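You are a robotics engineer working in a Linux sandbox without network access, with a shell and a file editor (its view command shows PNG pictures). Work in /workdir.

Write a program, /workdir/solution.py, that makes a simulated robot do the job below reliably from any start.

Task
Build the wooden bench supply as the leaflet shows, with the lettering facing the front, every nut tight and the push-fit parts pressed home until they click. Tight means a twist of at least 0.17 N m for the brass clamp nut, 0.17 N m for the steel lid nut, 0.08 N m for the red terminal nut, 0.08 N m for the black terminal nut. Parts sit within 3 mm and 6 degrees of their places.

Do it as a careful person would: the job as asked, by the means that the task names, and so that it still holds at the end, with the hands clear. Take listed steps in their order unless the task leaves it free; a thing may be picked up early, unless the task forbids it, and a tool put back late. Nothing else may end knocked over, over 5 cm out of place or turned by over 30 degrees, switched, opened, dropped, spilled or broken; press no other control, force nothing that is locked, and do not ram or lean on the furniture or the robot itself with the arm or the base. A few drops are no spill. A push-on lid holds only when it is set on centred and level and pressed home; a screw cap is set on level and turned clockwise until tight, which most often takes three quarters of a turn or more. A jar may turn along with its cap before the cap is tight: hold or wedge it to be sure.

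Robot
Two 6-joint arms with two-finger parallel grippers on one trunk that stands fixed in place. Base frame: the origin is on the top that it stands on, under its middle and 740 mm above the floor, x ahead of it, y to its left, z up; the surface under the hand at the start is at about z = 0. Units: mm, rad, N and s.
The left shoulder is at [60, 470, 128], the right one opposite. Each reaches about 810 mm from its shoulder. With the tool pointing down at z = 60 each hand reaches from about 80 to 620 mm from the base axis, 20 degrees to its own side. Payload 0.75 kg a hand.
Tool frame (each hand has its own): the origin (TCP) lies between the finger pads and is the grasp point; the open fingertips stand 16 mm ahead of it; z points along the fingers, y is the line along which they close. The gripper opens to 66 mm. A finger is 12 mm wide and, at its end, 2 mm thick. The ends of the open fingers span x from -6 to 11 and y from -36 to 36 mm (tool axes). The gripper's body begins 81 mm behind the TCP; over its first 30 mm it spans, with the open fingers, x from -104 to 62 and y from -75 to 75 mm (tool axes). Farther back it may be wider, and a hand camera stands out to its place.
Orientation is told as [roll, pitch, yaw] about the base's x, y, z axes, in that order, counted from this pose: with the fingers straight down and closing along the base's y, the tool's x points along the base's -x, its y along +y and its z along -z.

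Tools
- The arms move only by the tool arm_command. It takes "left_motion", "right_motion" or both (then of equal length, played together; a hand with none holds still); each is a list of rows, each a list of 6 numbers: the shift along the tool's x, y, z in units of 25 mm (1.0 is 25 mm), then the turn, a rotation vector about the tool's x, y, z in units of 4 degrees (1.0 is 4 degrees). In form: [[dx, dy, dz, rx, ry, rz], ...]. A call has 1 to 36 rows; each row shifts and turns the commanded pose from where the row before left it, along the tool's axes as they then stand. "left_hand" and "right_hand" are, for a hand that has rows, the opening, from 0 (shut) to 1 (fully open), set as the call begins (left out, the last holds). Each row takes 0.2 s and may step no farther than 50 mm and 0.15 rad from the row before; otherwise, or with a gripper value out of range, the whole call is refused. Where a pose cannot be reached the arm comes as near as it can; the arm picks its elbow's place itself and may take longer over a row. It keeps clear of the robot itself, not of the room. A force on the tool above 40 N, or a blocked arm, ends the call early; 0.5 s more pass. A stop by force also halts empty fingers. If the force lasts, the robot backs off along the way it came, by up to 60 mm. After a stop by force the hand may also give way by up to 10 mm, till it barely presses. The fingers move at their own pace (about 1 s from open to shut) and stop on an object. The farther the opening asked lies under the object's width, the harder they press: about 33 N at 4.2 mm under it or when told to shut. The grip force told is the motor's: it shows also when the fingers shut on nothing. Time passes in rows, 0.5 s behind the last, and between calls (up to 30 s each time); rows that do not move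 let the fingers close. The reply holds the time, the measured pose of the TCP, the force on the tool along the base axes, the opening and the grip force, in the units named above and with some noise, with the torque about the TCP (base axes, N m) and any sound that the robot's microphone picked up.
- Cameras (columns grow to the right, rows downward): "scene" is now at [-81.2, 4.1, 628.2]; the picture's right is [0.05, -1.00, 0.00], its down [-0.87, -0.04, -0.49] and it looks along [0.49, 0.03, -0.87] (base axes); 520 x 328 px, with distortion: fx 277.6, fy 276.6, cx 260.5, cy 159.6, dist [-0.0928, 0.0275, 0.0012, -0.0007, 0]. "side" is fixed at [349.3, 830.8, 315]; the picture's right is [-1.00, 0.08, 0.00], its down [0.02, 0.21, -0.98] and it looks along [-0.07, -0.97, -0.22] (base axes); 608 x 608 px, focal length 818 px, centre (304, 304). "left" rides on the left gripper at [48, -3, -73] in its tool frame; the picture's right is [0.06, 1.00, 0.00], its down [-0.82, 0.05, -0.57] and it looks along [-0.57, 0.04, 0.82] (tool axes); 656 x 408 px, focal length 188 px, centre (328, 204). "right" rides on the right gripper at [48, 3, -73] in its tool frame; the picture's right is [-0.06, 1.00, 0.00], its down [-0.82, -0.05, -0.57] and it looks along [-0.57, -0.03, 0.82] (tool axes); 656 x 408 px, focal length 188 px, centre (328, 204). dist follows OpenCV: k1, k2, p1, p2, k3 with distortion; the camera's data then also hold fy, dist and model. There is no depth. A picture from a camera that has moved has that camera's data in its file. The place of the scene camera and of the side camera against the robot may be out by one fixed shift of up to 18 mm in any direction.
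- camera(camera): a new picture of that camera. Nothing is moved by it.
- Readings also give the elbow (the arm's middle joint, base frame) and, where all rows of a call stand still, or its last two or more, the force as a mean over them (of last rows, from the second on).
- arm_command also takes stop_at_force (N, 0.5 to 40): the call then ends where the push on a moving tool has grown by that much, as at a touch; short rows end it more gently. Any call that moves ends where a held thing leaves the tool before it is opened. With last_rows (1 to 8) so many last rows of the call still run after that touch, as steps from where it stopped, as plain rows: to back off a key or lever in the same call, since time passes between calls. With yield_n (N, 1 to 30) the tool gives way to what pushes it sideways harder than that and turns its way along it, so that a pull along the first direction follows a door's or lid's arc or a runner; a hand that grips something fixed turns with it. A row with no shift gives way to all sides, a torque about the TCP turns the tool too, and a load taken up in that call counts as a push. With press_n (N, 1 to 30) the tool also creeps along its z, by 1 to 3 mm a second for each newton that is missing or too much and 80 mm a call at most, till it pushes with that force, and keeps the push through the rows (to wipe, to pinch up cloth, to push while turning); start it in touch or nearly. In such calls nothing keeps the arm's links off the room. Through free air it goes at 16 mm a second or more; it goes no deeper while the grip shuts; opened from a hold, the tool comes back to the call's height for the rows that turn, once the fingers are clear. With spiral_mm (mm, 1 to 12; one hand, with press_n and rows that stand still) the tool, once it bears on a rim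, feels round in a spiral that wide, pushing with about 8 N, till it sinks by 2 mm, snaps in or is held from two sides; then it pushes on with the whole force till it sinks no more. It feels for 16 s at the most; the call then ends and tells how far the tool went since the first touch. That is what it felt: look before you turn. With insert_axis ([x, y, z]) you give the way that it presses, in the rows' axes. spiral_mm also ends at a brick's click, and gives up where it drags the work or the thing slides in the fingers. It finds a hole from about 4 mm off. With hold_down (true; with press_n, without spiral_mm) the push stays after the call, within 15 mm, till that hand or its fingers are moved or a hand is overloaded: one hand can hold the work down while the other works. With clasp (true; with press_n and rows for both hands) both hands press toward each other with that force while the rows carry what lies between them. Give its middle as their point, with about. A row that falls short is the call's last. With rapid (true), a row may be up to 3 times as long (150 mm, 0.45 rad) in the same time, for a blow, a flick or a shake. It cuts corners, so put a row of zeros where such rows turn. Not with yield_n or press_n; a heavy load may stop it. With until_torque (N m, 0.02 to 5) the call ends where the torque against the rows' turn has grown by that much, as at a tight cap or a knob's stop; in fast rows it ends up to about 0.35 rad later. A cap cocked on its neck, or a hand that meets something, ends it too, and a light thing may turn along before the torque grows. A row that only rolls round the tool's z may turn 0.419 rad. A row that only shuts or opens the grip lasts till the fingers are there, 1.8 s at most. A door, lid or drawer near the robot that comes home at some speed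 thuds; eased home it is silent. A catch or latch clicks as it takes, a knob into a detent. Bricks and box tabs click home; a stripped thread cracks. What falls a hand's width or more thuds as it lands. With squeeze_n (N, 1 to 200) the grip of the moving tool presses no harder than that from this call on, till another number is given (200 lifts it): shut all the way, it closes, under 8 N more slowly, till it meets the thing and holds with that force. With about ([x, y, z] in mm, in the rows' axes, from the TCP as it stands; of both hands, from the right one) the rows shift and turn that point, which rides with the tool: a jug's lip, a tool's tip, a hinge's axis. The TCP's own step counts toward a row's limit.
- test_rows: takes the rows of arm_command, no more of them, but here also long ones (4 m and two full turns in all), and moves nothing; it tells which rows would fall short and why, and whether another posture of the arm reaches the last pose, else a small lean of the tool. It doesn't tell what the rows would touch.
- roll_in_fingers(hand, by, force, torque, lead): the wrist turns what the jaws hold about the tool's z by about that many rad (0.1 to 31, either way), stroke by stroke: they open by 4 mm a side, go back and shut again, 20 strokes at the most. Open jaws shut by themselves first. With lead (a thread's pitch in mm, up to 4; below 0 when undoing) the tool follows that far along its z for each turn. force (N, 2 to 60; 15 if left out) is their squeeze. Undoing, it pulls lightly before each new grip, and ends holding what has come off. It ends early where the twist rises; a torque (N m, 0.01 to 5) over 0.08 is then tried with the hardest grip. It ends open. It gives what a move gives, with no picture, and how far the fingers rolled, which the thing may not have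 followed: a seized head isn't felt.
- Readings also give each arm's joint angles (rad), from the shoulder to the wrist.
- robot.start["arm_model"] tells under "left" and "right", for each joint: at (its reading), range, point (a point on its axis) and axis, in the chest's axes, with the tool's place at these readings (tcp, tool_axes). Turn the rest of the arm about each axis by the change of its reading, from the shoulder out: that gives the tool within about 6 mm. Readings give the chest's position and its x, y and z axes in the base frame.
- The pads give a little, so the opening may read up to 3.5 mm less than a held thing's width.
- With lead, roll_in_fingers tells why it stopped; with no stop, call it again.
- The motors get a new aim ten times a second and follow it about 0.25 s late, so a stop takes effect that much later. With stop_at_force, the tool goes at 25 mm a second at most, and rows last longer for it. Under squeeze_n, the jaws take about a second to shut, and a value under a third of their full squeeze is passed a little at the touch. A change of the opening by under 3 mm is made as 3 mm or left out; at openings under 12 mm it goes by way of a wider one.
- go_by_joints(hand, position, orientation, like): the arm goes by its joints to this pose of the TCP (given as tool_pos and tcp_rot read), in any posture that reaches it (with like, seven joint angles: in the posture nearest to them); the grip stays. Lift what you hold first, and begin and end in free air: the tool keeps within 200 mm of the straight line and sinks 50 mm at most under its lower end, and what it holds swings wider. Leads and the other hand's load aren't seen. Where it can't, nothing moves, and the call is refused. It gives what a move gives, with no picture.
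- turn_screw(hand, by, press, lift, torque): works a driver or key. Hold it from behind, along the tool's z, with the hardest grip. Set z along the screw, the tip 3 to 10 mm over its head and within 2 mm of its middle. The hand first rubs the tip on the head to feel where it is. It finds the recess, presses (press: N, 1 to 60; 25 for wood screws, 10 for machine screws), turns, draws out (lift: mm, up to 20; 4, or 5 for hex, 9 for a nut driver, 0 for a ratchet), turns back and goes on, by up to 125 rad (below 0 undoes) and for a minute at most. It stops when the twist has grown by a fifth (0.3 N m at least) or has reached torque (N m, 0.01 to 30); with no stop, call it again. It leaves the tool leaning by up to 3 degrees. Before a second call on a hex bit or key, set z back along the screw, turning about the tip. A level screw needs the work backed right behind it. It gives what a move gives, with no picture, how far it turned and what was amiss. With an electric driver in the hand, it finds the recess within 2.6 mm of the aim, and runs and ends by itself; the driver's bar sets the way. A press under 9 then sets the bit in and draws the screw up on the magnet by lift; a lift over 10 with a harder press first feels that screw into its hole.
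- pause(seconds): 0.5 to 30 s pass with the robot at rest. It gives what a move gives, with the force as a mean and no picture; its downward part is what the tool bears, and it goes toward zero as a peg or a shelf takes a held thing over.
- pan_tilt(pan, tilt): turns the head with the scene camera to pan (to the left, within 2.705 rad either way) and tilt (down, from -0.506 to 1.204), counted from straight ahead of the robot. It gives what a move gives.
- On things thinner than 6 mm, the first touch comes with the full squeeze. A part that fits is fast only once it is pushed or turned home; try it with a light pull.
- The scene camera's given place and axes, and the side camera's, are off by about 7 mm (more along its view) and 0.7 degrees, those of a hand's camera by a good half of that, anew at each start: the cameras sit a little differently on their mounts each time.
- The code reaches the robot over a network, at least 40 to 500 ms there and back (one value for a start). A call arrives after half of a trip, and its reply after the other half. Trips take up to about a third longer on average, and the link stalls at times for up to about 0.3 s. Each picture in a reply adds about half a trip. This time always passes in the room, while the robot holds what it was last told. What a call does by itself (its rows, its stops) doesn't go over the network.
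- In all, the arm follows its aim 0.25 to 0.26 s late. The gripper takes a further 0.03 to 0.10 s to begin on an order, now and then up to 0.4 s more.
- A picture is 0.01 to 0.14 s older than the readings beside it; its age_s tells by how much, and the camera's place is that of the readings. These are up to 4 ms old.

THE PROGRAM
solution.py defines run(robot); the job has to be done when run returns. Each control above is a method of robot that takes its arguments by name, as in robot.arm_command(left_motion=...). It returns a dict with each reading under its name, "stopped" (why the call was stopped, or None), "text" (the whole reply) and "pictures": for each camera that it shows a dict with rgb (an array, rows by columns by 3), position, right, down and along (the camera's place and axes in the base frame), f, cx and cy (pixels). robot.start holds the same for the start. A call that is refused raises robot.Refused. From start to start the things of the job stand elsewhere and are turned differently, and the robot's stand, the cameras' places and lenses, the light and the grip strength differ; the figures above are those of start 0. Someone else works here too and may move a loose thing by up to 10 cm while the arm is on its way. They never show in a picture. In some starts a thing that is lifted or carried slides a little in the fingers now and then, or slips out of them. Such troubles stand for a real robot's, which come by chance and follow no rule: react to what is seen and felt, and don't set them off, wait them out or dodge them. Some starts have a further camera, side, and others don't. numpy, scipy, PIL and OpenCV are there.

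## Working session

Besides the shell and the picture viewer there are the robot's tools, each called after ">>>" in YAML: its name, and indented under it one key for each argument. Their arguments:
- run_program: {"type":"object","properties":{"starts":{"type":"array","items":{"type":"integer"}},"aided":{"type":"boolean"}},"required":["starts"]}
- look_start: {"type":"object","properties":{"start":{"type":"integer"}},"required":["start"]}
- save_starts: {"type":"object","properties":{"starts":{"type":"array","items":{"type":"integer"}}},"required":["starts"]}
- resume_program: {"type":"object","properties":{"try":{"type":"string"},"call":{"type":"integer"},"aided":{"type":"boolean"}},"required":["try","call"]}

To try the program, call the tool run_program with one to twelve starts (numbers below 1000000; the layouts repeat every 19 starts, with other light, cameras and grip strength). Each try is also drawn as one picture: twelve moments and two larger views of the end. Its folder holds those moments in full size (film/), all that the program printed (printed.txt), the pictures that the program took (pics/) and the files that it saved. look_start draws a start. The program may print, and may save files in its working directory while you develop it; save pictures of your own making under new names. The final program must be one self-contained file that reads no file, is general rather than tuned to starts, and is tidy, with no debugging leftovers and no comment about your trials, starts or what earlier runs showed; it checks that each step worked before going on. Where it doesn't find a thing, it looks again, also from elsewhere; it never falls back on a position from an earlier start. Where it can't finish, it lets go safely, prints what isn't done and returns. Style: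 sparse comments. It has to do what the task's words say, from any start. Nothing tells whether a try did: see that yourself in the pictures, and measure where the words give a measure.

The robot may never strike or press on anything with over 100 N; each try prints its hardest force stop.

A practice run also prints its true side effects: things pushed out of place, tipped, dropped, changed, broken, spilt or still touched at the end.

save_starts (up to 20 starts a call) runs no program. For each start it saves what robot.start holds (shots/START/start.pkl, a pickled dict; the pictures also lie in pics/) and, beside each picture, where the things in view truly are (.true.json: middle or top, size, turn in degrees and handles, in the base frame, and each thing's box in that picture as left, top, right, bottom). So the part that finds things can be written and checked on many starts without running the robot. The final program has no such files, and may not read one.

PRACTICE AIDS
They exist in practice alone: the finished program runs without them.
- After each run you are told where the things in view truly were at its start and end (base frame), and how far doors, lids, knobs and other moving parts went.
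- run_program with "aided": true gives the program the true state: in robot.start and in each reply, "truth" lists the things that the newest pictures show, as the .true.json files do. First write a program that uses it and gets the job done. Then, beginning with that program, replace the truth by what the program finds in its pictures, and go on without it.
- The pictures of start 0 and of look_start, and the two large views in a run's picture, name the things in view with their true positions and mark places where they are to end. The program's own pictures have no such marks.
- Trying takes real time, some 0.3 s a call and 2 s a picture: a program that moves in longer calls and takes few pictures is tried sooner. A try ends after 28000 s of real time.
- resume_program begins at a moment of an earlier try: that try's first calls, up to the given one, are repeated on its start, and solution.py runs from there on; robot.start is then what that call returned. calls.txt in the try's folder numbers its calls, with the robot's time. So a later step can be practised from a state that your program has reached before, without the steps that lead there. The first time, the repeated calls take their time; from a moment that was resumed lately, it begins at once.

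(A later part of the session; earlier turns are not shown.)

```bash
cd /workdir; cat src/k_plan.py
```

```text
# ---------------------------------------------------------------- choosing grips

LEANS = (0, 7, -7, 14, -14, 21, -21, 28, -28, 35, -35, 42, -42)
SPARE, ROLL = 13, 2.8


class Grip:
    """A way to hold a part: the tool's pose in the part's frame, the width held, and a cost."""

    def __init__(self, point, axis, approach, width, cost, pad):
        R = np.c_[np.cross(axis, approach), axis, approach]
        self.point, self.width, self.cost = point, width, cost
        self.pose = frame(point - R @ (pad, 0, 12), R)
        self.opening = min(width + SPARE, 66)


def grips(part, pinches, down=-Z, leans=LEANS, pad=2.0):
    """Grips that come from the direction down, in the part's frame, leaning about their closing axis."""
    found = []
    for rank, (point, axes, width) in enumerate(pinches):
        for axis in (sign * a for a in axes for sign in SIDES if abs(a @ down) < 0.35):
            straight = unit(down - (down @ axis) * axis)
            found += [Grip(np.array(point, float), axis, rot(axis * a * DEG) @ straight, width,
                           0.7 * rank + 0.1 * abs(a) + 3 * abs(axis @ down), pad) for a in leans]
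    return found


def turning_grips(part, P, Q):
    """Grips that can lift a part from pose P and lay it down in pose Q."""
    far = tilt_of(P[2, :3], Q[2, :3]) > 45
    found = grips(part, [*part.pinches, *part.low, *part.spare], -unit(P[2, :3] + Q[2, :3]), LEANS[:5] if far else LEANS)
    return [g for g in found if max(abs(T[2, :3] @ g.pose[:3, 1]) for T in (P, Q)) < 0.3]


@functools.lru_cache(None)
def seat_grips(part):
    return grips(part, part.pinches, leans=(0,), pad=0.0) if part.way == 'screw' else grips(part, part.pinches, leans=LEANS[:-2])


def press_grips(part):
    """Poses of the nearly shut fingertips just over the top of a part, toward its higher end unless it is a push fit."""
    (_, y, _), axes, width = part.pinches[0]
    slope = (inv(part.seated) @ part.pose)[2] / DEG
    y = {'lid': y, 'board': 11 * np.clip(slope[1] / 2, -1, 1)}.get(part.name, 0)
    end = 0.6 * part.shape.corners[:, 0].max()
    places = [0] if part.way == 'push' else [end * np.clip(slope[0], -1, 1), np.copysign(end, slope[0])]
    tops = [100 - part.shape.cast(np.array([x + 1e-3, y + 1e-3, 100.0]), -Z[None])[0][0] for x in places]
    axes = axes if part.way == 'push' else [X, Y][:1 + (width > 6)]
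    return grips(part, [((x, y, top + 8), axes, 5) for x, top in zip(places, tops)], leans=LEANS[:7], pad=3.8)


def reach_cost(hand, T, rise=25, roll=0.0, stretched=STRETCHED):
    """What it costs an arm to work at a pose and above it; infinite out of reach."""
    least = min(slack(hand, T, stretched), slack(hand, raised(T, rise), stretched))
    return np.inf if least < 0 else 10 * max(0.15 - least, 0) + 0.2 * abs(joints(hand, T)[5] - roll)


def stretch(nut, seat):
    """How far the nearer arm has to stretch from shoulder to wrist to hold a nut over its seat."""
    return min(norm(seat[:3, 3] + Z * (HAND + nut.entry + 35) - shoulder(hand)) for hand in SIDE)


def cheapest(options, more):
    """The option of least cost among (cost, ...), where more(option) adds a slow part to the cost."""
    best, least = None, np.inf
    for option in sorted(options, key=lambda o: o[0]):
        if option[0] >= least:
            break
        cost = option[0] + more(*option[1:])
        if cost < least:
            best, least = option[1:], cost
    return least, best


def few(options, more, count):
    """For each arm, the first few of some (cost, arm, ...) whose slow cost is finite, with that cost added."""
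    found = []
    for option in sorted(options, key=lambda o: o[0]):
        if option[0] < np.inf and sum(f[1] is option[1] for f in found) < count:
            found += [(option[0] + cost, *option[1:]) for cost in [more(*option[1:])] if cost < np.inf]
    return found


def backed(T, mm):
    return T @ shift(z=-mm)


class Planner:
    def __init__(self, world, arms):
        self.world, self.arms, self.failed = world, arms, []

    def crowding(self, part, P, grip, opening):
        """The cost of coming down on a part at pose P with a grip; infinite if the hand would hit something."""
        obstacles, cost = self.world.placed(part), 0.0
        for rise in (0, 12, 30, 60):
            T = raised(P @ grip.pose, rise)
            rooms = self.world.hand_rooms(T, opening, obstacles)
            if min(rooms.min(), self.world.hand_rooms(T, opening, [(part.shape, P)]).min()) < 0:
                return np.inf
            cost = max(cost, 0.06 * (np.maximum(6 - rooms, 0) ** 2).sum())
        gaps = np.array([gap6(T, P @ grip.pose) for T in self.failed]).reshape(-1, 6) / (20, 20, 20, 0.3, 0.3, 0.3)
        return cost + 3 * np.exp(-(gaps ** 2).sum(1)).sum()

    def pick_cost(self, part, grip, P=None):
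        return self.crowding(part, part.pose if P is None else P, grip, grip.opening)

    def seating(self, arm, part, grip):
        """The cost of seating a part held with a grip, and the best turn."""
        roll = -ROLL * SIDE[arm.hand] * (part.way == 'screw')
        seats = {turn: raised(part.host.pose @ part.seat @ spin(Z, turn), part.drop) for turn in part.turns}
        far = part.way == 'screw' and stretch(part, seats[0]) > 590
        rise, limit = (part.entry + 9 - part.drop, OVERSTRETCHED) if far else (part.entry + 12, STRETCHED)
        options = [(reach_cost(arm.hand, S @ grip.pose, rise, roll, limit), turn) for turn, S in seats.items()]
        return cheapest(options, lambda turn: self.crowding(part, seats[turn], grip, grip.width + 9))

    def direct(self, part):
        """The best (arm, grip) that takes a part from where it stands straight to its seat."""
        if tilt_of(part.pose[:3, 2]) > 30:
            return np.inf, None
        limits = (15, 0.0, OVERSTRETCHED) if part.way == 'screw' and part.engaged else ()
        options = [(g.cost + reach_cost(arm.hand, part.pose @ g.pose, *limits), arm, g) for arm in self.arms for g in seat_grips(part)]

        def more(arm, grip):
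            cost = self.seating(arm, part, grip)[0]
            return cost + self.pick_cost(part, grip) if cost < np.inf else cost
        return cheapest(options, more)

    def finals(self, part, count=4):
        """Some good (cost, arm, grip) for seating a part."""
        options = [(g.cost, arm, g) for arm in self.arms for g in seat_grips(part)]
        if part.turns is ANY_TURN:
            options = [o for o in options if abs(o[2].pose[1, 1]) > 0.999]
        return few(options, lambda arm, grip: self.seating(arm, part, grip)[0], count)

    def picks(self, part, P, among, count=4):
        """Some good (cost, arm, grip) for lifting a part from pose P."""
        options = [(g.cost + reach_cost(arm.hand, P @ g.pose), arm, g) for arm in self.arms for g in among]
        return few(options, lambda arm, grip: self.pick_cost(part, grip, P), count)

    def meeting(self, part, giver, given, taken):
        """The cost of passing a part from one grip to another, and the part's pose for it."""
        least = np.inf
        for (a, gap_a), (b, gap_b) in itertools.permutations(((given, given.opening), (taken, taken.opening))):
            body = [(s, a.pose) for s in (fingers(round(a.width)), gripper_body())]
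            for back, gap in ((0, b.width), (0, gap_b), (12, gap_b), (35, gap_b)):
                points, berth = hand_points(round(gap))
                points = apply(backed(b.pose, back), points)
                least = min(least, *((s.distance(apply(inv(T), points)) - 2 * berth + 0.8).min() for s, T in body))
        if least < 0.5:
            return np.inf, None
        taker, = [arm for arm in self.arms if arm is not giver]
        across, down = unit(given.pose[:3, 2] - taken.pose[:3, 2]), unit(given.pose[:3, 2] + taken.pose[:3, 2])
        level = np.c_[Y * SIDE[giver.hand], -Z, -X * SIDE[giver.hand]] @ np.c_[across, down, np.cross(across, down)].T
        poses = [shift(x, 0, 215) @ spin(Z, a) @ spin(Y, b) @ frame(R=level)
                 for x in (170, 240) for a, b in itertools.product((0, -25, 25), repeat=2)]
        costs = [reach_cost(giver.hand, H @ given.pose) + reach_cost(taker.hand, H @ taken.pose) for H in poses]
        return min(costs) + 0.3 * max(5 - least, 0) ** 2, poses[np.argmin(costs)]

    def handover(self, part, held=None):
        """The best (giver, its grip, the taker's grip, meeting pose) for a part that lies loose, or is held as (arm, grip)."""
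        for count in (10, 40):
            picks = [(0, *held)] if held else self.picks(part, part.pose, grips(part, part.low, -part.pose[2, :3]), count + 4)
            finals = self.finals(part, count)
            options = [(a + b, giver, given, taken) for a, giver, given in picks for b, taker, taken in finals if taker is not giver]
            best = cheapest(options, lambda *option: self.meeting(part, *option)[0])[1]
            if best:
                return (*best, self.meeting(part, *best)[1])
        return None

    def spots(self, part):
        """Places on the table with room around a part."""
        grid = np.mgrid[90:430:20, -420:421:20, 10:11].reshape(3, -1).T.astype(float)
        room = np.min([shape.distance(apply(inv(T), grid), 150.0) for shape, T in self.world.placed(part)], 0) - part.shape.radius
        room = np.minimum(room, 45) - 0.2 * np.maximum(norm(grid[:, None] - [shoulder(h) for h in SIDE], axis=2).min(1) - 480, 0)
        found = []
        for k in np.argsort(-room + 0.03 * np.abs(grid[:, 1])):
            if room[k] > 14 and len(found) < 24 and all(norm(grid[k] - p) > 45 for _, p in found):
                found.append((0.08 * (45 - room[k]), grid[k]))
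        return [(cost, shift(*p[:2])) for cost, p in found]

    def staging(self, part, rest, then=None):
        """The best (arm, grip, pose) for laying a part down in a rest, where one of some (cost, arm, grip) can take it next."""
        picks, options = self.picks(part, part.pose, turning_grips(part, part.pose, rest)), []
        for (cost, spot), yaw in itertools.product(self.spots(part) if picks else (), range(0, 360, 30)):
            Q = spot @ spin(Z, yaw) @ rest
            steps = [min(((c + reach_cost(arm.hand, Q @ g.pose), arm, g) for c, arm, g in among), key=lambda o: o[0])
                     for among in (picks, then) if among]
            options.append((cost + sum(step[0] for step in steps), *steps[0][1:], Q, steps[-1][2]))
        cost, best = cheapest(options, lambda arm, grip, Q, after: sum(self.pick_cost(part, g, Q) for g in (grip, after)))
        return cost, best and best[:3]

    def aside(self, part):
        return self.staging(part, part.grounded(part.nearest_rest(part.pose)))

    def resting(self, arm):
        """The best pose for laying down the part that an arm holds, as it is held."""
        part, hold = arm.held, copy.copy(arm.hold)
        hold.pose, rests = inv(part.local), [*part.rests, part.grounded(part.pose)]
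        places = [(cost + 10 * (rest is rests[-1]), spot @ spin(Z, yaw) @ rest)
                  for cost, spot in self.spots(part) for yaw in range(0, 360, 45) for rest in rests]
        options = [(cost + reach_cost(arm.hand, Q @ hold.pose), Q) for cost, Q in [*places, (2, part.last_seen)]]
        return cheapest(options, lambda Q: min(self.pick_cost(part, g, Q) for g in (hold, arm.hold)))[1]

    def closer(self, part):
        """The best (arm, grip, pose) that leaves a part easier to take for its seat."""
        rests = [part.grounded(part.nearest_rest(part.pose)), *part.rests]
        rests = [R for R in rests if tilt_of(R[2, :3], part.pose[2, :3]) < 105]
        for rest in sorted(rests, key=lambda R: tilt_of(R[:3, 2]) // 60 + tilt_of(R[2, :3], part.pose[2, :3]) / 200):
            if tilt_of(rest[:3, 2]) < 30:
                then = self.finals(part)
            elif part.low:
                takers = {taker for _, taker, _ in self.finals(part, 1)}
                then = [(g.cost, arm, g) for arm in self.arms if takers - {arm} for g in grips(part, part.low, -rest[2, :3], (0, 21, -21))]
            else:
                better = min((R for R in part.rests if tilt_of(R[2, :3], rest[2, :3]) < 105), key=lambda R: tilt_of(R[:3, 2]))
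                then = [(g.cost, arm, g) for arm in self.arms for g in turning_grips(part, rest, better)]
            cost, best = self.staging(part, rest, sorted(then, key=lambda o: o[0])[:8])
            if best:
                return cost, best
        return np.inf, None

    def lookout(self, watcher, arm):
        """A pose from which one hand sees the face of the panel that the other lowers."""
        part = arm.held
        own, options = heading(shoulder(watcher.hand) - part.middle), []
        for turn, far, pitch in itertools.product(range(-75, 76, 15), (170, 200, 240), (-10, -25)):
            out = rot(Z * (own + turn) * DEG) @ X
            T = tool(part.middle + far * out + 30 * Z, own + turn + 180, pitch)
            options.append((reach_cost(watcher.hand, T) + far / 50 + 2 / (0.1 + abs(out @ part.pose[:3, 1])), T))
        obstacles = [*self.world.placed(), *((shape, raised(T, -z)) for shape, T in arm.bulk for z in (0, 35, 70))]
        return cheapest(options, lambda T: 0 if self.world.hand_rooms(T, 66, obstacles).min() > MARGIN else np.inf)[1]

    def strain(self, C):
        """How far the seats still to be reached lie beyond the arms' easy reach, with the case at pose C."""
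        seats = [(part, C @ (np.eye(4) if part.host is self.world.case else part.host.seat) @ part.seat)
                 for part in self.world.parts if part.way == 'screw' and not part.done]
        return sum(max(stretch(*seat) - 578, 0) for seat in seats)

    def case_move(self):
        """(arm, grip, pose) for sliding the case within reach, or None if that gains nothing."""
        case, lid = self.world.case, self.world.part('lid')
        if self.strain(case.pose) < (25 if lid.done else 8):
            return None
        loose = [(t.shape, t.pose) for t in self.world.things if t.local is not None and t.parent is None and t is not case]
        rim = case.shape.skin(6.0)
        rim = np.r_[rim, rim[rim[:, 2] < 5] * (1, 1, 0) + Z * 8][(np.abs(np.r_[rim, rim[rim[:, 2] < 5]][:, :2]) > (74, 84)).any(1)]
        steps = [np.array([x, y, 0, 0, 0, a * DEG]) for x in range(-42, 15, 7) for y in range(-42, 43, 7) for a in (0, -8, 8, -16, 16)]
        before = gap6(self.world.case_start, case.pose)
        steps = [d for d in steps if norm((before + d)[:2]) <= max(40, norm(before[:2]))
                 and abs(before[5] + d[5]) <= max(20 * DEG, abs(before[5]))]
        options = [(self.strain(nudge(case.pose, d)) + 0.05 * norm(d[:3]) + 8 * abs(d[5]), d) for d in steps]

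        def room(T):
            return min(shape.distance(apply(inv(P) @ T, rim)).min() for shape, P in loose)

        needed = min(room(case.pose) - 0.5, 7)
        cost, best = cheapest(options, lambda d: 0 if all(room(nudge(case.pose, d * k)) > needed for k in (1, 0.66, 0.33)) else np.inf)
        if cost > self.strain(case.pose) - 3:
            return None
        goal = nudge(case.pose, best[0])
        pinches = [(apply(lid.seat, point), *more) for point, *more in lid.pinches] if lid.done else case.pinches
        picks = [(c + reach_cost(arm.hand, goal @ g.pose), arm, g) for c, arm, g in self.picks(case, case.pose, grips(case, pinches))]
        cost, best = cheapest(picks, lambda arm, grip: self.pick_cost(case, grip, goal))
        return best and (*best, goal)
```

```bash
cd /workdir; cat src/l_hands.py
```

```text
# ---------------------------------------------------------------- handling parts

SURVEY = [(150, 60, 0), (300, 60, 0), (430, 60, 0), (430, 220, 0), (430, 380, 0), (290, 380, 0), (290, 220, 0),
          (150, 220, 0), (200, 330, 90), (160, 160, 150)]
FAR = [(550, 380, 0), (550, 260, 0), (520, 140, 0)]
BESIDE = [(-40, 45), (-40, -45), (-55, 0), (-25, 70), (-25, -70), (55, 0)]
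WIDE = [(0, 105), (0, -105), (40, 90), (40, -90)]
SLIDES = [(0, 3, 0), (0, 7, 0), (0, -4, 0), (4, 0, 0), (-4, 0, 0), (0, 1, 10), (0, 1, -10), (0, 2, 22), (0, 2, -22)]


class Hands:
    """Looking at parts, taking them and letting them go."""

    def __init__(self, robot):
        self.link, self.world = Link(robot), World()
        self.arms = [Arm(self.link, hand) for hand in SIDE]
        self.planner = Planner(self.world, self.arms)

    def other(self, arm):
        return self.arms[1 - self.arms.index(arm)]

    def go(self, arm, goal):
        if not arm.move(*self.world.route(arm, goal, self.other(arm).bulk)):
            raise Trouble(f'the {arm.hand} arm was stopped on its way')

    def park(self, arm):
        if not arm.parked:
            self.go(arm, home(arm.hand))

    def views_from(self, arm, places):
        """Views from high over some (x, y, yaw)."""
        views = []
        self.park(self.other(arm))
        arm.grip(66)
        for x, y, yaw in places:
            T = within_reach(arm.hand, tool((x, y, 165), yaw, -10))
            if slack(arm.hand, T) > 0 and self.world.room(arm, T, self.world.placed()) > MARGIN:
                self.go(arm, T)
                views.append(arm.look())
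        return views

    def survey(self, places):
        return [view for arm in self.arms for s in [SIDE[arm.hand]]
                for view in self.views_from(arm, [(x, -s * y, s * yaw) for x, y, yaw in places])]

    def views_around(self, point):
        """Views by the nearer free hand of the surroundings of a point."""
        arm = min((arm for arm in self.arms if not arm.held), key=lambda arm: norm(point - shoulder(arm.hand)))
        places = np.array([(-60, 70), (-60, -70), (50, -70), (50, 70), (0, 0)]) + point[:2]
        return self.views_from(arm, [(x, y, 0) for x, y in np.clip(places, (130, -400), (560, 400))])

    def find(self, part):
        """Looks for a part near where it was last, then all over the table."""
        if part.last_seen is not None:
            point = apply(part.last_seen, part.shape.middle)
            Finder(self.world, self.views_around(point), square(point, 190)).find(part)
        if part.local is None:
            finder = Finder(self.world, self.survey(SURVEY + FAR))
            finder.find(part)
            if part.local is None:
                for other in self.world.alike(part):
                    if other.parent is None:
                        other.lose()
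                finder.find_all()
        if part.local is None:
            raise Trouble(f'the {part.name} was not found')

    def find_case(self):
        case, work = self.world.case, self.world.work()
        views = self.views_around(case.middle)
        yaws = heading(case.pose[:3, 0]) + np.arange(-48, 49, 6)
        guesses = [T for _, T in Mosaic(views, 40, square(case.middle, 240), 3.0).search(work, np.eye(4), yaws, 4)]
        prior = belief((20, 20, 1.5), (0.5, 0.5, 15))
        fit = max((Fit(work, views, T, prior, (), (16, 10, 6, 3, 2), spacing=4) for T in [case.pose, *guesses]), key=lambda f: f.score)
        if fit.score > 0.22:
            case.pose = fit.pose

    def look_beside(self, arm, T, rise):
        """Views from beside a working pose; from farther out if the hand holds something large."""
        views, obstacles = [], self.world.placed()
        places, count = (WIDE, 2) if arm.held and arm.held.shape.radius > 100 else (BESIDE, 1)
        flat = lean(T[:3, 2], -Z) @ T[:3, :3]
        for more, aside in itertools.product((15, 45, 80), places):
            eye = frame(T[:3, 3] + flat[:, :2] @ aside + Z * (rise + more), T)
            if len(views) < count and slack(arm.hand, eye) > 0 and self.world.room(arm, eye, obstacles) > MARGIN:
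                self.go(arm, eye)
                views.append(arm.look())
        return views

    def look_down(self, arm, T, rise):
        self.go(arm, within_reach(arm.hand, raised(T, rise)))
        return arm.look()

    def fit(self, thing, views, prior, anchor, guess=None, spans=(8, 4, 2)):
        others = self.world.near(apply(anchor, thing.shape.middle), thing.shape.radius + 80, thing)
        return Fit(thing.shape, views, anchor if guess is None else guess, prior, others, spans, anchor)

    def measure(self, part, views):
        """Refines the poses of a loose part and its neighbours; tells whether it is still there."""
        finder = Finder(self.world, views)
        for neighbour in self.world.loose(part, 35.0):
            score, T = finder.judge(neighbour, neighbour.pose)
            if score > FOUND:
                neighbour.pose = T
        score, T = finder.polish(part, *finder.judge(part, part.pose))
        if score > 0.8 * FOUND:
            part.pose = T
        return score > 0.8 * FOUND

    def track(self, host, views, mm=3.0, search=True):
        """Moves the case, with all that is on it, to where the views show it, and above all one of its members."""
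        case, work = self.world.case, self.world.work()
        others = self.world.near(case.middle, 200, case, *self.world.members[0])
        level = shift(*case.pose[:2, 3]) @ spin(Z, heading(case.pose[:3, 0]))
        fit = Fit(work, views, case.pose, belief((mm, mm, 1.5), (0.5, 0.5, mm / 1.5)), others, (6, 3, 2), level, 3.5)
        pivot = shift(*views[-1].tool[:3, 3])
        for reach, turn in ((7, 7), (16, 14), (28, 22)):
            if fit.score > 0.3 or not search:
                break
            guesses = [shift(*rot(Z * k * np.pi / 3) @ X * reach) @ level for k in range(6)]
            guesses += [pivot @ spin(Z, turn * k) @ inv(pivot) @ level for k in SIDES]
            prior = belief((20, 20, 1.5), (0.5, 0.5, 15))
            fit = max(fit, *(Fit(work, views, g, prior, others, (16, 10, 6, 3, 2), spacing=4) for g in guesses), key=lambda f: f.score)
        if fit.score > 0.2 and fit.count > 60:
            case.pose = fit.pose
        elif search:
            self.find_case()
            raise Trouble('the case was not seen where it had been')
        if host is not case:
            case.pose = self.fit(host, views, belief(0.8, 0.4), host.pose, spans=(3, 2)).pose @ inv(host.local)
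        return fit

    def clear_height(self, arm, part, T):
        """How far above a working pose the open hand is clear of everything."""
        top, obstacles = part.top - apply(T, (0, 0, 16.5))[2], self.world.placed()
        return next((h for h in top + np.arange(20, 80, 10) if self.world.room(arm, raised(T, h), obstacles) > 7), top + 80)

    def approach(self, arm, part, grip):
        """Brings the open hand over a grip and returns the views on the way."""
        self.park(self.other(arm))
        arm.grip(66)
        T = part.pose @ grip.pose
        rise = self.clear_height(arm, part, T)
        return self.look_beside(arm, T, rise) + [self.look_down(arm, T, rise)]

    def fetch(self, part, arm, grip, leeway):
        """Lifts a loose part; tells whether it lay as it should for this grip, within some leeway in the grip's cost."""
        cost = self.planner.pick_cost(part, grip)
        if not self.measure(part, self.approach(arm, part, grip)):
            part.lose()
            return False
        if self.planner.pick_cost(part, grip) > cost + leeway or reach_cost(arm.hand, part.pose @ grip.pose) == np.inf:
            return False
        self.pick(arm, part, grip)
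        arm.lift(25 + part.engaged * (part.entry - part.height), 5.0)
        part.slid = self.check_hold(arm, arm.look()).score < 0.2 and part.way == 'screw'
        if part.slid:
            raise Trouble(f'the {part.name} does not lie squarely in the fingers')
        return True

    def pick(self, arm, part, grip):
        part.last_seen, T = part.pose, part.pose @ grip.pose
        tips = apply(T, (0, 0, 16.5))[2]
        arm.grip(grip.opening)
        arm.line(raised(T, max(part.top - tips + 5, 9)), 6.0)
        arm.line(raised(T, 8), 4.0)
        arm.close_in(T, within=0.6, tries=7)
        if not 1.2 < tips < part.top - 2:
            arm.dip(1.5, 1.5)
        if norm(gap6(arm.pose, T)[:3]) > 6:
            self.planner.failed.append(T)
            raise Trouble(f'the hand did not get to the {part.name}')
        self.clasp(arm, part, grip)

    def clasp(self, arm, part, grip):
        """Shuts the fingers, which centre the part between them."""
        gap = arm.grip(0)
        if not max(grip.width - 4.5, 0.5) < gap < grip.width + 2.5:
            self.planner.failed.append(part.pose @ grip.pose)
            arm.grip(grip.opening)
            raise Trouble(f'the {part.name} did not come between the fingers')
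        arm.held, arm.width, arm.hold, arm.clarity = part, grip.width, grip, 0.0
        part.attach(arm)
        point = apply(part.local, grip.point)
        squared = frame(point * (1, 0, 1), lean(part.local[:3, :3] @ grip.pose[:3, 1], Y))
        part.local = squared @ shift(*-point) @ part.local

    def check_hold(self, arm, view, pushed=False):
        """Refines how a part lies in the fingers, where it may have slid; a panel seen edge on does not show that."""
        part, T, edge_on = arm.held, view.tool @ arm.held.local, arm.held.thin and view.arm is arm
        tilt = 1.0 if part.way == 'screw' else 2.5
        spreads = ((0.05, 0.25, 0.05), (0.6, 0.05, 0.6)) if edge_on else ((1.5, 0.25, 1.0 + pushed), (0.6, tilt, 0.6))
        prior = belief(*spreads, view.tool, apply(view.tool, (0, 0, 12)) - T[:3, 3])
        others = self.world.near(T[:3, 3], part.shape.radius + 80)
        fit, still = (Fit(part.shape, [view], T, prior * k, others) for k in (1, 400))
        slides = [view.tool @ shift(x, 0, 12 + z) @ spin(Y, turn) @ shift(z=-12) @ part.local for x, z, turn in SLIDES if not edge_on]

        def merit(f):
            return f.score * min(f.count / max(still.count, 1), 1) - 0.003 * norm(gap6(T, f.pose)[3:]) / DEG

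        slid = max([fit, *(Fit(part.shape, [view], guess, prior, others) for guess in slides)], key=merit)
        trust = 1 if merit(fit) > 1.15 * still.score + 0.03 else min(fit.score / 0.45, 1) ** 2
        if merit(slid) > 1.15 * max(merit(fit), still.score) + 0.03:
            fit, trust = slid, 1
        part.local = nudge(part.local, trust * gap6(part.local, inv(view.tool) @ fit.pose))
        if part.name == 'capacitor':
            if ends_swapped([view], view.tool @ part.local) and not part.slid:
                part.local, part.slid = part.local @ shift(z=30) @ UPSIDE_DOWN, True
                raise Trouble('the capacitor is held the wrong way up')
            part.local = part.local @ spin(Z, stripe_turn(view, view.tool @ part.local))
        view.hide([(fingers(view.gap), view.tool), (part.shape, view.tool @ part.local)])
        arm.clarity = max(arm.clarity, fit.score * (view.arm is arm))
        return fit

    def release(self, arm, parent=None, spare=9):
        part = arm.held
        arm.relax()
        part.attach(parent)
        arm.held = None
        arm.grip(arm.width + spare)

    def put_down(self, arm, Q):
        part = arm.held
        self.check_hold(arm, self.look_down(arm, Q @ inv(part.local), 30))
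        T = Q @ inv(part.local)
        arm.line(raised(T, 10), 4.0)
        arm.close_in(T, apply(part.local, part.shape.middle), 2.0, 1.5, 3)
        arm.dip(5, 2)
        if arm.pose[2, 3] > T[2, 3] + 12:
            self.planner.failed.append(T)
            raise Trouble(f'the {part.name} did not get down to the table')
        self.release(arm)
        part.pose = part.nearest_rest(part.pose) if part.rests else Q
        arm.lift(30)

    def stow(self, arm):
        plan = self.planner.resting(arm)
        if not plan:
            raise Trouble(f'no place was found for the {arm.held.name}')
        self.park(self.other(arm))
        self.put_down(arm, *plan)

    def meet(self, giver, part, taken, H):
        """Brings a carried part to pose H and grips it there with the other hand too."""
        taker = self.other(giver)
        self.go(giver, H @ inv(part.local))
        self.check_hold(giver, giver.look())
        taker.grip(taken.opening)
        self.go(taker, backed(part.pose @ taken.pose, 50))
        P, held, others = part.pose, part.local, [(fingers(round(giver.gap)), giver.pose)]
        for back in (20, 0):
            view = taker.look()
            fit = max((Fit(part.shape, [view], shift(*d) @ P, belief(3, 1.5), others, anchor=P)
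                       for d in 4 * np.array([0 * X, X, -X, Y, -Y, Z, -Z])), key=lambda f: f.score)
            P = fit.pose
            taker.line(backed(P @ taken.pose, back), 4.0)
        taker.settle(P @ taken.pose)
        part.pose = P
        try:
            self.clasp(taker, part, taken)
        except Trouble:
            part.local = held
            taker.line(backed(taker.pose, 50), 6.0)
            raise
        return taker

    def hand_over(self, giver, given, taken, H):
        taker = self.meet(giver, giver.held, taken, H)
        giver.held = None
        giver.relax()
        giver.grip(given.opening)
        giver.line(backed(giver.pose, 50), 6.0)
        self.park(giver)
        self.check_hold(taker, taker.look())

    def take(self, part):
        """Gets a part into a hand with a grip that can seat it, by way of the other hand or the table if need be."""
        planner = self.planner
        if not planner.finals(part, 1):
            raise Trouble(f'the seat of the {part.name} is out of reach')
        for leeway in range(2, 32, 3):
            for arm in sorted(self.arms, key=lambda arm: arm.held is part):
                if arm.held is part and arm.hold in seat_grips(part):
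                    return arm
                passing = arm.held is part and planner.handover(part, (arm, arm.hold))
                if passing:
                    self.hand_over(*passing)
                    return self.other(arm)
                if arm.held:
                    self.stow(arm)
            if part.local is None:
                self.find(part)
            blockers = self.world.covers(part)
            direct = not blockers and planner.direct(part)[1]
            passing = not blockers and not direct and part.low and planner.handover(part)
            if direct or passing:
                self.fetch(part, *(direct or passing[:2]), leeway)
            else:
                self.rearrange(part, blockers, leeway)
        raise Trouble(f'the {part.name} could not be taken')

    def rearrange(self, part, blockers, leeway):
        """Lays a part down anew, or else what is in its way."""
        moved, plan = part, not blockers and part.rests and self.planner.closer(part)[1]
        for blocker in blockers or self.world.loose(part, 40.0):
            if not plan and blocker.rests:
                moved, plan = blocker, self.planner.aside(blocker)[1]
        part.shuffles += 1
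        if not plan or part.shuffles > 8:
            part.lose()
            raise Trouble(f'the {part.name} did not come free' if plan else f'no grip was found for the {part.name}')
        if self.fetch(moved, *plan[:2], leeway):
            self.put_down(plan[0], plan[2])

    def slide_case(self):
        """Draws the case closer if its nuts would be out of easy reach."""
        case, plan = self.world.case, self.planner.case_move()
        if plan:
            arm, grip, goal = plan
            self.track(case, self.approach(arm, case, grip))
            self.pick(arm, case, grip)
            arm.line(goal @ inv(case.local), 3.0, free=False)
            self.release(arm)
            arm.lift(50)
            arm.grip(66)
            self.track(case, [arm.look()], 5.0)
```

```bash
cd /workdir; cat src/m_seat.py src/n_job.py
```

```text
# ---------------------------------------------------------------- seating and fixing parts

PROBES = [(0, 0), (0, 0), *circle(0, 0, 1.4, 6), (0, 0), *circle(0, 0, 2.6, 9)]
EFFORTS = [(2, 0), (4, 0), (5, 1.2), (8, 2), (11, 2)]
PITCH, STROKES = 1.0, 26


class Assembly(Hands):
    """Bringing a held part onto its seat and fixing it there."""

    def observe(self, arm):
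        part, view = arm.held, arm.look()
        part.slid = self.check_hold(arm, view, pushed=True).score < 0.25 * arm.clarity and not part.entered
        if part.slid:
            raise Trouble(f'the {part.name} has slid in the fingers')
        self.track(part.host, [view], 1.5, search=False)
        if part.thin:
            self.watch(arm)

    def watch(self, arm):
        """Has the other hand see from the side how a panel hangs over the case."""
        part, case, watcher = arm.held, self.world.case, self.other(arm)
        if watcher.parked:
            post = self.planner.lookout(watcher, arm)
            if not post:
                return
            watcher.grip(66)
            with contextlib.suppress(Trouble):
                self.go(watcher, *post)
        view = watcher.look()
        view.hide([watcher.bulk[0], *arm.bulk])
        others = [*self.world.near(case.middle, 200, case, *self.world.members[0]), (part.shape, part.pose)]
        fit = Fit(self.world.work(), [view], case.pose, belief((3, 3, 2), (0.5, 0.5, 1)), others)
        if fit.score > 0.25:
            view.pose, view.tool = case.pose @ inv(fit.pose) @ view.pose, arm.pose
            self.check_hold(arm, view)

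    @staticmethod
    def seat_pose(arm):
        """The tool's pose at which the held part sits on its seat."""
        return arm.held.seated @ inv(arm.held.local)

    def present(self, arm):
        """Brings the held part over its seat, with a first look at the work from a safe height."""
        part = arm.held
        self.park(self.other(arm))
        part.turn, = self.planner.seating(arm, part, arm.hold)[1] or (part.turn,)
        rise, views = part.entry + 16, []
        safe = self.world.case.top - apply(part.seated, part.shape.corners)[:, 2].min()
        for height in (safe, rise) if safe > rise + 20 else (rise,):
            for view in self.look_beside(arm, self.seat_pose(arm), height):
                self.check_hold(arm, view)
                views.append(view)
            if views:
                self.track(self.world.case, views)
        views.append(self.look_down(arm, self.seat_pose(arm), rise))
        self.check_hold(arm, views[-1])
        self.track(part.host, views[-3 if part.name == 'lid' else -2:], search=len(views) == 1)
        if part.thin:
            self.watch(arm)

    def engage(self, arm):
        """Feels the held part into the mouth of its seat."""
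        part = self.link.awaited = arm.held
        deep = part.entry - part.lead
        arm.line(raised(self.seat_pose(arm), part.entry + 9), 4.0)
        for k, probe in enumerate(PROBES):
            arm.close_in(shift(*probe, part.entry) @ self.seat_pose(arm), part.local[:3, 3], 3.0, 0.6, 7)
            arm.dip(np.clip(part.height - max(deep, part.entry - 2.5), 1, 9), 2)
            for mm, newtons, wiggle in ((0.5, 2.5, 2.5), (2, 5, 0), (2, 6, 2))[:3 if k % 3 == 1 else 2]:
                if part.height > deep and not part.fast:
                    arm.dip(mm, newtons, wiggle)
            if part.height < max(part.entry - 1.5, part.inside + 1) or k % 3 == 0:
                self.observe(arm)
            if part.engaged and not part.entered and part.height < part.entry - 1.2:
                self.coax(arm)
            if part.entered:
                return
            arm.dip(-5)
        raise Trouble(f'the {part.name} would not go in')

    def coax(self, arm):
        """Helps on a part that is almost in; a panel with one end in its groove is eased toward that end."""
        part = arm.held
        if part.thin:
            rising = np.sign((inv(part.seated) @ part.pose)[2, 0]) * part.seated[:3, 0]
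            arm.line(shift(*-3 * rising) @ arm.pose, free=False)
            arm.dip(1.5, 2, 2.5)
        else:
            arm.dip(2, 8, 1.5)
        self.observe(arm)

    def lower(self, arm):
        """Takes an engaged part down its guide, and eases it on where it sticks."""
        part, stalls = arm.held, 0
        for _ in range(30):
            before = part.height
            if before < part.drop + 1.0 or stalls == len(EFFORTS):
                break
            if before > part.drop + 7 and stalls < 2:
                arm.line(raised(self.seat_pose(arm), max(before - 8, part.drop + 4)), 3.0, free=False)
                stalls = 1
            else:
                arm.dip(min(before - part.drop, 6), *EFFORTS[stalls])
            stalls = 0 if before - part.height > 4 else stalls + 1
            if stalls == 3 and part.height > part.drop + 4:
                self.observe(arm)
                T = raised(self.seat_pose(arm), part.height)
                if part.misfit(part.pose)[0] > 2:
                    arm.dip(-3)
                    arm.close_in(T, part.local[:3, 3], 1.0, 0.7, 5)
                else:
                    arm.line(raised(T, 1), 3.0, free=False)
        if part.thin or not part.entered:
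            self.observe(arm)

    @staticmethod
    def push(arm, part, travel, most):
        """Pushes harder and harder, until the part clicks, the fingers slide or the force is at its limit."""
        for newtons, wiggle in ((5, 0), (10, 0), (13, 1), (18, 0), (23, 0), (27, 0), (31, 0), (36, 0), (42, 0), (50, 0)):
            if part.fast or arm.get('ft_force')[2] > most or travel() < -2:
                break
            if not arm.dip(np.clip(travel(), 0, 2 if newtons > 5 else 8), newtons, wiggle):
                break

    def let_go(self, arm):
        part = arm.held
        self.release(arm, part.host)
        part.pose = raised(part.seated, 0 if part.fast else max(part.height, 0))
        arm.lift(max(part.top - arm.pose[2, 3] + 24, 30))

    def press(self, part, most):
        """Presses a part down with the fingertips; returns the arm that did it and how high it felt the part to be."""
        options = [(g.cost + reach_cost(arm.hand, part.pose @ g.pose), arm, g) for arm in self.arms for g in press_grips(part)]
        plan = cheapest(options, lambda arm, g: self.planner.crowding(part, part.pose, g, g.width))[1]
        if not plan:
            raise Trouble(f'the {part.name} cannot be pressed')
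        arm, grip = plan
        self.inspect(part, self.approach(arm, part, grip))
        arm.grip(grip.width)
        arm.line(raised(part.pose @ grip.pose, 8), 6.0)
        arm.close_in(part.pose @ grip.pose, within=0.8, tries=4)
        bottom = (part.seated @ grip.pose)[2, 3] - 3.5
        self.push(arm, part, lambda: max(arm.pose[2, 3] - bottom, 0), most)
        felt = arm.pose[2, 3] - bottom
        arm.relax()
        arm.lift(30)
        return arm, felt

    def inspect(self, part, views):
        """Sees how a part lies on its seat."""
        case, covers = self.world.case, part.name == 'lid'
        if covers:
            seen = self.fit(part, views, belief((6, 6, 3), 3), part.pose, spans=(12, 6, 3)).pose
            case.pose = shift(*seen[:2, 3], case.pose[2, 3]) @ spin(Z, heading(seen[:3, 0]))
        self.track(part.host, views, 2.0, search=not covers)
        prior = belief((1.5, 1.5, 3), (0.2 if part.thin else 2, 2, 0.1 if part.turns is ANY_TURN else 2), part.seated)
        guesses = [raised(part.seated, z) for z in {3, round(part.height), *range(0, int(part.entry), 6)}]
        fit = max((self.fit(part, views, prior, g, spans=(6, 3, 2)) for g in guesses), key=lambda f: f.score)
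        part.pose = fit.pose
        if fit.score < 0.08 or not part.engaged:
            part.lose()
            raise Trouble(f'the {part.name} is not on its seat')
        return fit

    def seen_home(self, arm, part, mm, degrees):
        arm.grip(66)
        self.inspect(part, [arm.look(), *self.look_beside(arm, arm.pose, 0)])
        _, high, turned = part.misfit(part.pose)
        return high < mm and turned < degrees

    def secure(self, part):
        """Presses a part that was let go until it clicks or, if it is no push fit, is felt or seen to be home."""
        self.link.awaited = part
        for most, mm in ((12 + 4 * part.thin, 2.0), (20 + 4 * part.thin, 2.6)) if part.way == 'set' else ((29, None), (35, None)):
            arm, felt = self.press(part, most)
            if part.fast or part.thin and abs(felt) < 2.2 or mm and self.seen_home(arm, part, mm, 4.5):
                return
        raise Trouble(f'the {part.name} did not go home')

    def nut_height(self, arm, nut):
        """Looks at a nut that stands free on its stud."""
        view = arm.look()
        self.track(nut.host, [view], 2.0)
        guesses = [nut.pose, *(raised(nut.seated, z) for z in np.arange(0, nut.entry + 2, 2))]
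        fits = [self.fit(nut, [view], belief((0.4, 0.4, 2.5), 0.3), g, spans=(4, 2)) for g in guesses]
        nut.pose = max(fits, key=lambda f: f.score - 0.005 * abs(nut.misfit(f.pose)[1] - nut.height)).pose
        height = nut.height
        nut.pose = raised(nut.seated, max(height, 0))
        return height

    def screw(self, arm, nut):
        """Runs an engaged nut down stroke by stroke, until it resists on its seat in several grips running."""
        height, grip = nut.height, arm.hold
        askew = gap6(inv(grip.pose), nut.local)
        centred = norm(askew[:2]) < 1.3 and tilt_of(nut.pose[:3, 2], -arm.pose[:3, 2]) < 4
        for k in range(STROKES):
            start = arm.rolled
            try:
                if k > 2 and height > nut.drop - 0.8 and not nut.twists:
                    arm.dip(0.5, 4, 1.5, gap=0)
                twist = centred and self.stroke(arm, nut, height)
            finally:
                height -= PITCH * (arm.rolled - start) / (2 * np.pi)
                drift = nut.misfit(nut.pose)[0] if arm.held else 0
                nut.attach(nut.host, raised(nut.seat, max(height, 0)))
                arm.held = None
            centred, nut.twists = True, [*nut.twists, twist] if twist else []
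            arm.relax()
            if twist or drift > 2.5:
                arm.grip(grip.width + 8)
                if len(nut.twists) > 1 and max(nut.twists) > (nut.proof if len(nut.twists) < 4 else nut.torque) and height < 4:
                    return arm.lift(30)
            if drift > 2.5:
                self.centre(arm, nut, grip)
            arm.roll(-ROLL, gap=grip.width + 8)
            height = self.centre(arm, nut, grip)
            arm.held = nut
            nut.attach(arm)
        raise Trouble(f'the {nut.name} did not come tight')

    def centre(self, arm, nut, grip):
        """Brings the open fingers squarely around a nut on its stud; returns the nut's height."""
        height, T = self.nut_height(arm, nut), nut.pose @ grip.pose
        T = forward(arm.hand, np.r_[arm.solve(T)[:5], arm.q[5]])
        if norm(gap6(arm.pose @ shift(z=12), T @ shift(z=12))[:3] * (1, 1, 0.5)) > 0.9 or tilt_of(T[:3, 2], arm.pose[:3, 2]) > 2:
            arm.close_in(T, within=0.5, tries=3)
        return height

    def stroke(self, arm, nut, height):
        """Turns a nut, in short steps where it may meet its seat; returns the twist that it bore there, if any."""
        free = not nut.twists
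        arm.dip(0.5 * free, free * (5 if height > nut.drop - 1.5 else 2), gap=0)
        if free and height > 2.4:
            free = arm.roll(min(arm.rolled + (height - 2.3) / PITCH * 2 * np.pi, ROLL), 0.2, still=2, until_torque=0.12)
            if free:
                arm.drags.append(arm.twist)
        drag = np.median(arm.drags or [0.11])
        while arm.rolled < ROLL - 0.35 and nut.misfit(nut.pose)[0] < 3.5:
            twist = not free and self.tighten(arm, nut, drag)
            if twist:
                return twist
            before = nut.middle
            arm.roll(min(arm.rolled + 0.5, ROLL), 0.17, still=2)
            free = arm.twist < drag + 0.05 and norm((nut.middle - before)[:2]) < 1.6
        return 0.0

    @staticmethod
    def tighten(arm, nut, drag):
        """Twists on in small steps, short of where the fingers walk off; returns the most that the nut bore, if it held out."""
        twists = [arm.twist - drag]
        arm.dip(0, 4)
        start = nut.middle
        while len(twists) < 8 and arm.rolled < ROLL and norm((nut.middle - start)[:2]) < 1.2:
            most, idle = max(twists), len(twists) > 2 and twists[-1] < 0.04 and not nut.twists
            if idle or most > nut.proof + 0.02 or most > max(nut.torque, twists[-1] + 0.05):
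                break
            arm.roll(arm.rolled + 0.09, 0.09, still=2)
            twists.append(arm.twist - drag)
        return max(twists) if max(twists) > 0.6 * nut.proof else 0.0
# ---------------------------------------------------------------- the job

ATTEMPTS = 7


class Job(Assembly):
    def prepare(self):
        world = self.world
        world.case.pose, views = calibrate(self.link, self.arms, world.case.shape)
        world.case_start = world.case.pose
        views += self.survey(SURVEY)
        for arm in self.arms:
            own = [view for view in views if view.arm is arm]
            gains = white_balance(own)
            arm.gains = arm.gains * gains
            for view in own:
                view.balance(gains)
        ELBOW_OUT['right'] = max(ELBOW_OUT['right'], wall_distance(views) - 560)
        world.add_fixture('leaflet', leaflet_solids(Mosaic(views, 0)))
        Finder(world, views).find_all()

    def resume(self, part):
        """Takes hold again of a part that was left in the mouth of its seat; returns the arm, if one can."""
        plan = self.planner.direct(part)[1]
        if plan:
            arm, grip = plan
            self.inspect(part, self.approach(arm, part, grip))
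            self.pick(arm, part, grip)
            return arm
        if part.way == 'screw':
            raise Trouble(f'the {part.name} is out of reach on its stud')
        return None

    def fit_part(self, part, afresh):
        """Takes a part from wherever it is to its seat and fixes it there; afresh, it is first drawn out of that seat."""
        if part.local is None:
            self.find(part)
        wedged = part.thin and part.height < part.drop + 2
        resumed = part.engaged and not isinstance(part.parent, Arm) and (part.way == 'screw' or wedged or not afresh)
        if resumed:
            part.attach(part.host)
            part.turn = min(part.turns, key=lambda turn: abs(wrap(heading(part.local[:3, 0]) - turn)))
            if part.way == 'push' or wedged:
                return self.secure(part)
        if not any(arm.held for arm in self.arms):
            self.slide_case()
        arm = resumed and self.resume(part)
        if not arm:
            arm = self.take(part)
            self.present(arm)
            self.engage(arm)
        if part.way == 'push':
            self.push(arm, part, lambda: part.height, 24)
            if not part.fast:
                self.observe(arm)
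        else:
            self.lower(arm)
        if not (part.entered or part.engaged and part.way == 'screw'):
            raise Trouble(f'the {part.name} stood beside its place')
        if part.way == 'screw':
            if tilt_of(arm.pose[:3, 2], -Z) > 8 and not resumed:
                self.let_go(arm)
                return self.fit_part(part, False)
            return self.screw(arm, part)
        self.park(self.other(arm))
        self.let_go(arm)
        if not (part.fast or part.way == 'set' and not part.thin and self.seen_home(arm, part, 1.8, 2.4)):
            self.secure(part)

    def back_off(self):
        """Leaves in its seat whatever has got there, and lifts the hands clear."""
        for arm in self.arms:
            with contextlib.suppress(Trouble):
                if arm.held is self.world.case:
                    self.release(arm)
                elif arm.held and (arm.held.entered or arm.held.engaged and arm.held.way == 'screw'):
                    self.let_go(arm)
                elif not arm.parked:
                    arm.relax()
                    if not arm.held:
                        arm.grip(arm.gap + 8)
                    arm.lift(np.clip(200 - arm.pose[2, 3], 0, 45))

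    def install(self, part):
        """Fits a part, and tries again from whatever state a mishap leaves."""
        for attempt in range(ATTEMPTS):
            try:
                if (attempt % 3 == 2 or part.slid) and isinstance(part.parent, Arm):
                    self.stow(part.parent)
                    if part.slid:
                        part.lose()
                part.slid = False
                self.fit_part(part, attempt % 3 == 0)
                break
            except Trouble as trouble:
                print(f'While fitting the {part.name}: {trouble}.')
                self.back_off()
            if part.fast:
                break
        else:
            raise Trouble(f'the {part.name} could not be fitted')
        part.attach(part.host, part.seat @ spin(Z, part.turn))
        part.done, self.link.awaited = True, None

    def finish(self):
        """Lays down what the hands still hold and takes them clear."""
        self.back_off()
        for arm in self.arms:
            with contextlib.suppress(Trouble):
                if arm.held:
                    self.stow(arm)
            with contextlib.suppress(Trouble):
                if arm.held:
                    self.release(arm)
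                    arm.lift(40)
                self.park(arm)
        left = [part.name for part in self.world.parts if not part.done]
        print('Not done: ' + ', '.join(left) + '.' if left else 'The bench supply is built.')


def run(robot):
    job = Job(robot)
    try:
        job.prepare()
        for part in job.world.parts:
            job.install(part)
    except Trouble as trouble:
        print(f'Stopped: {trouble}.')
    finally:
        job.finish()
```

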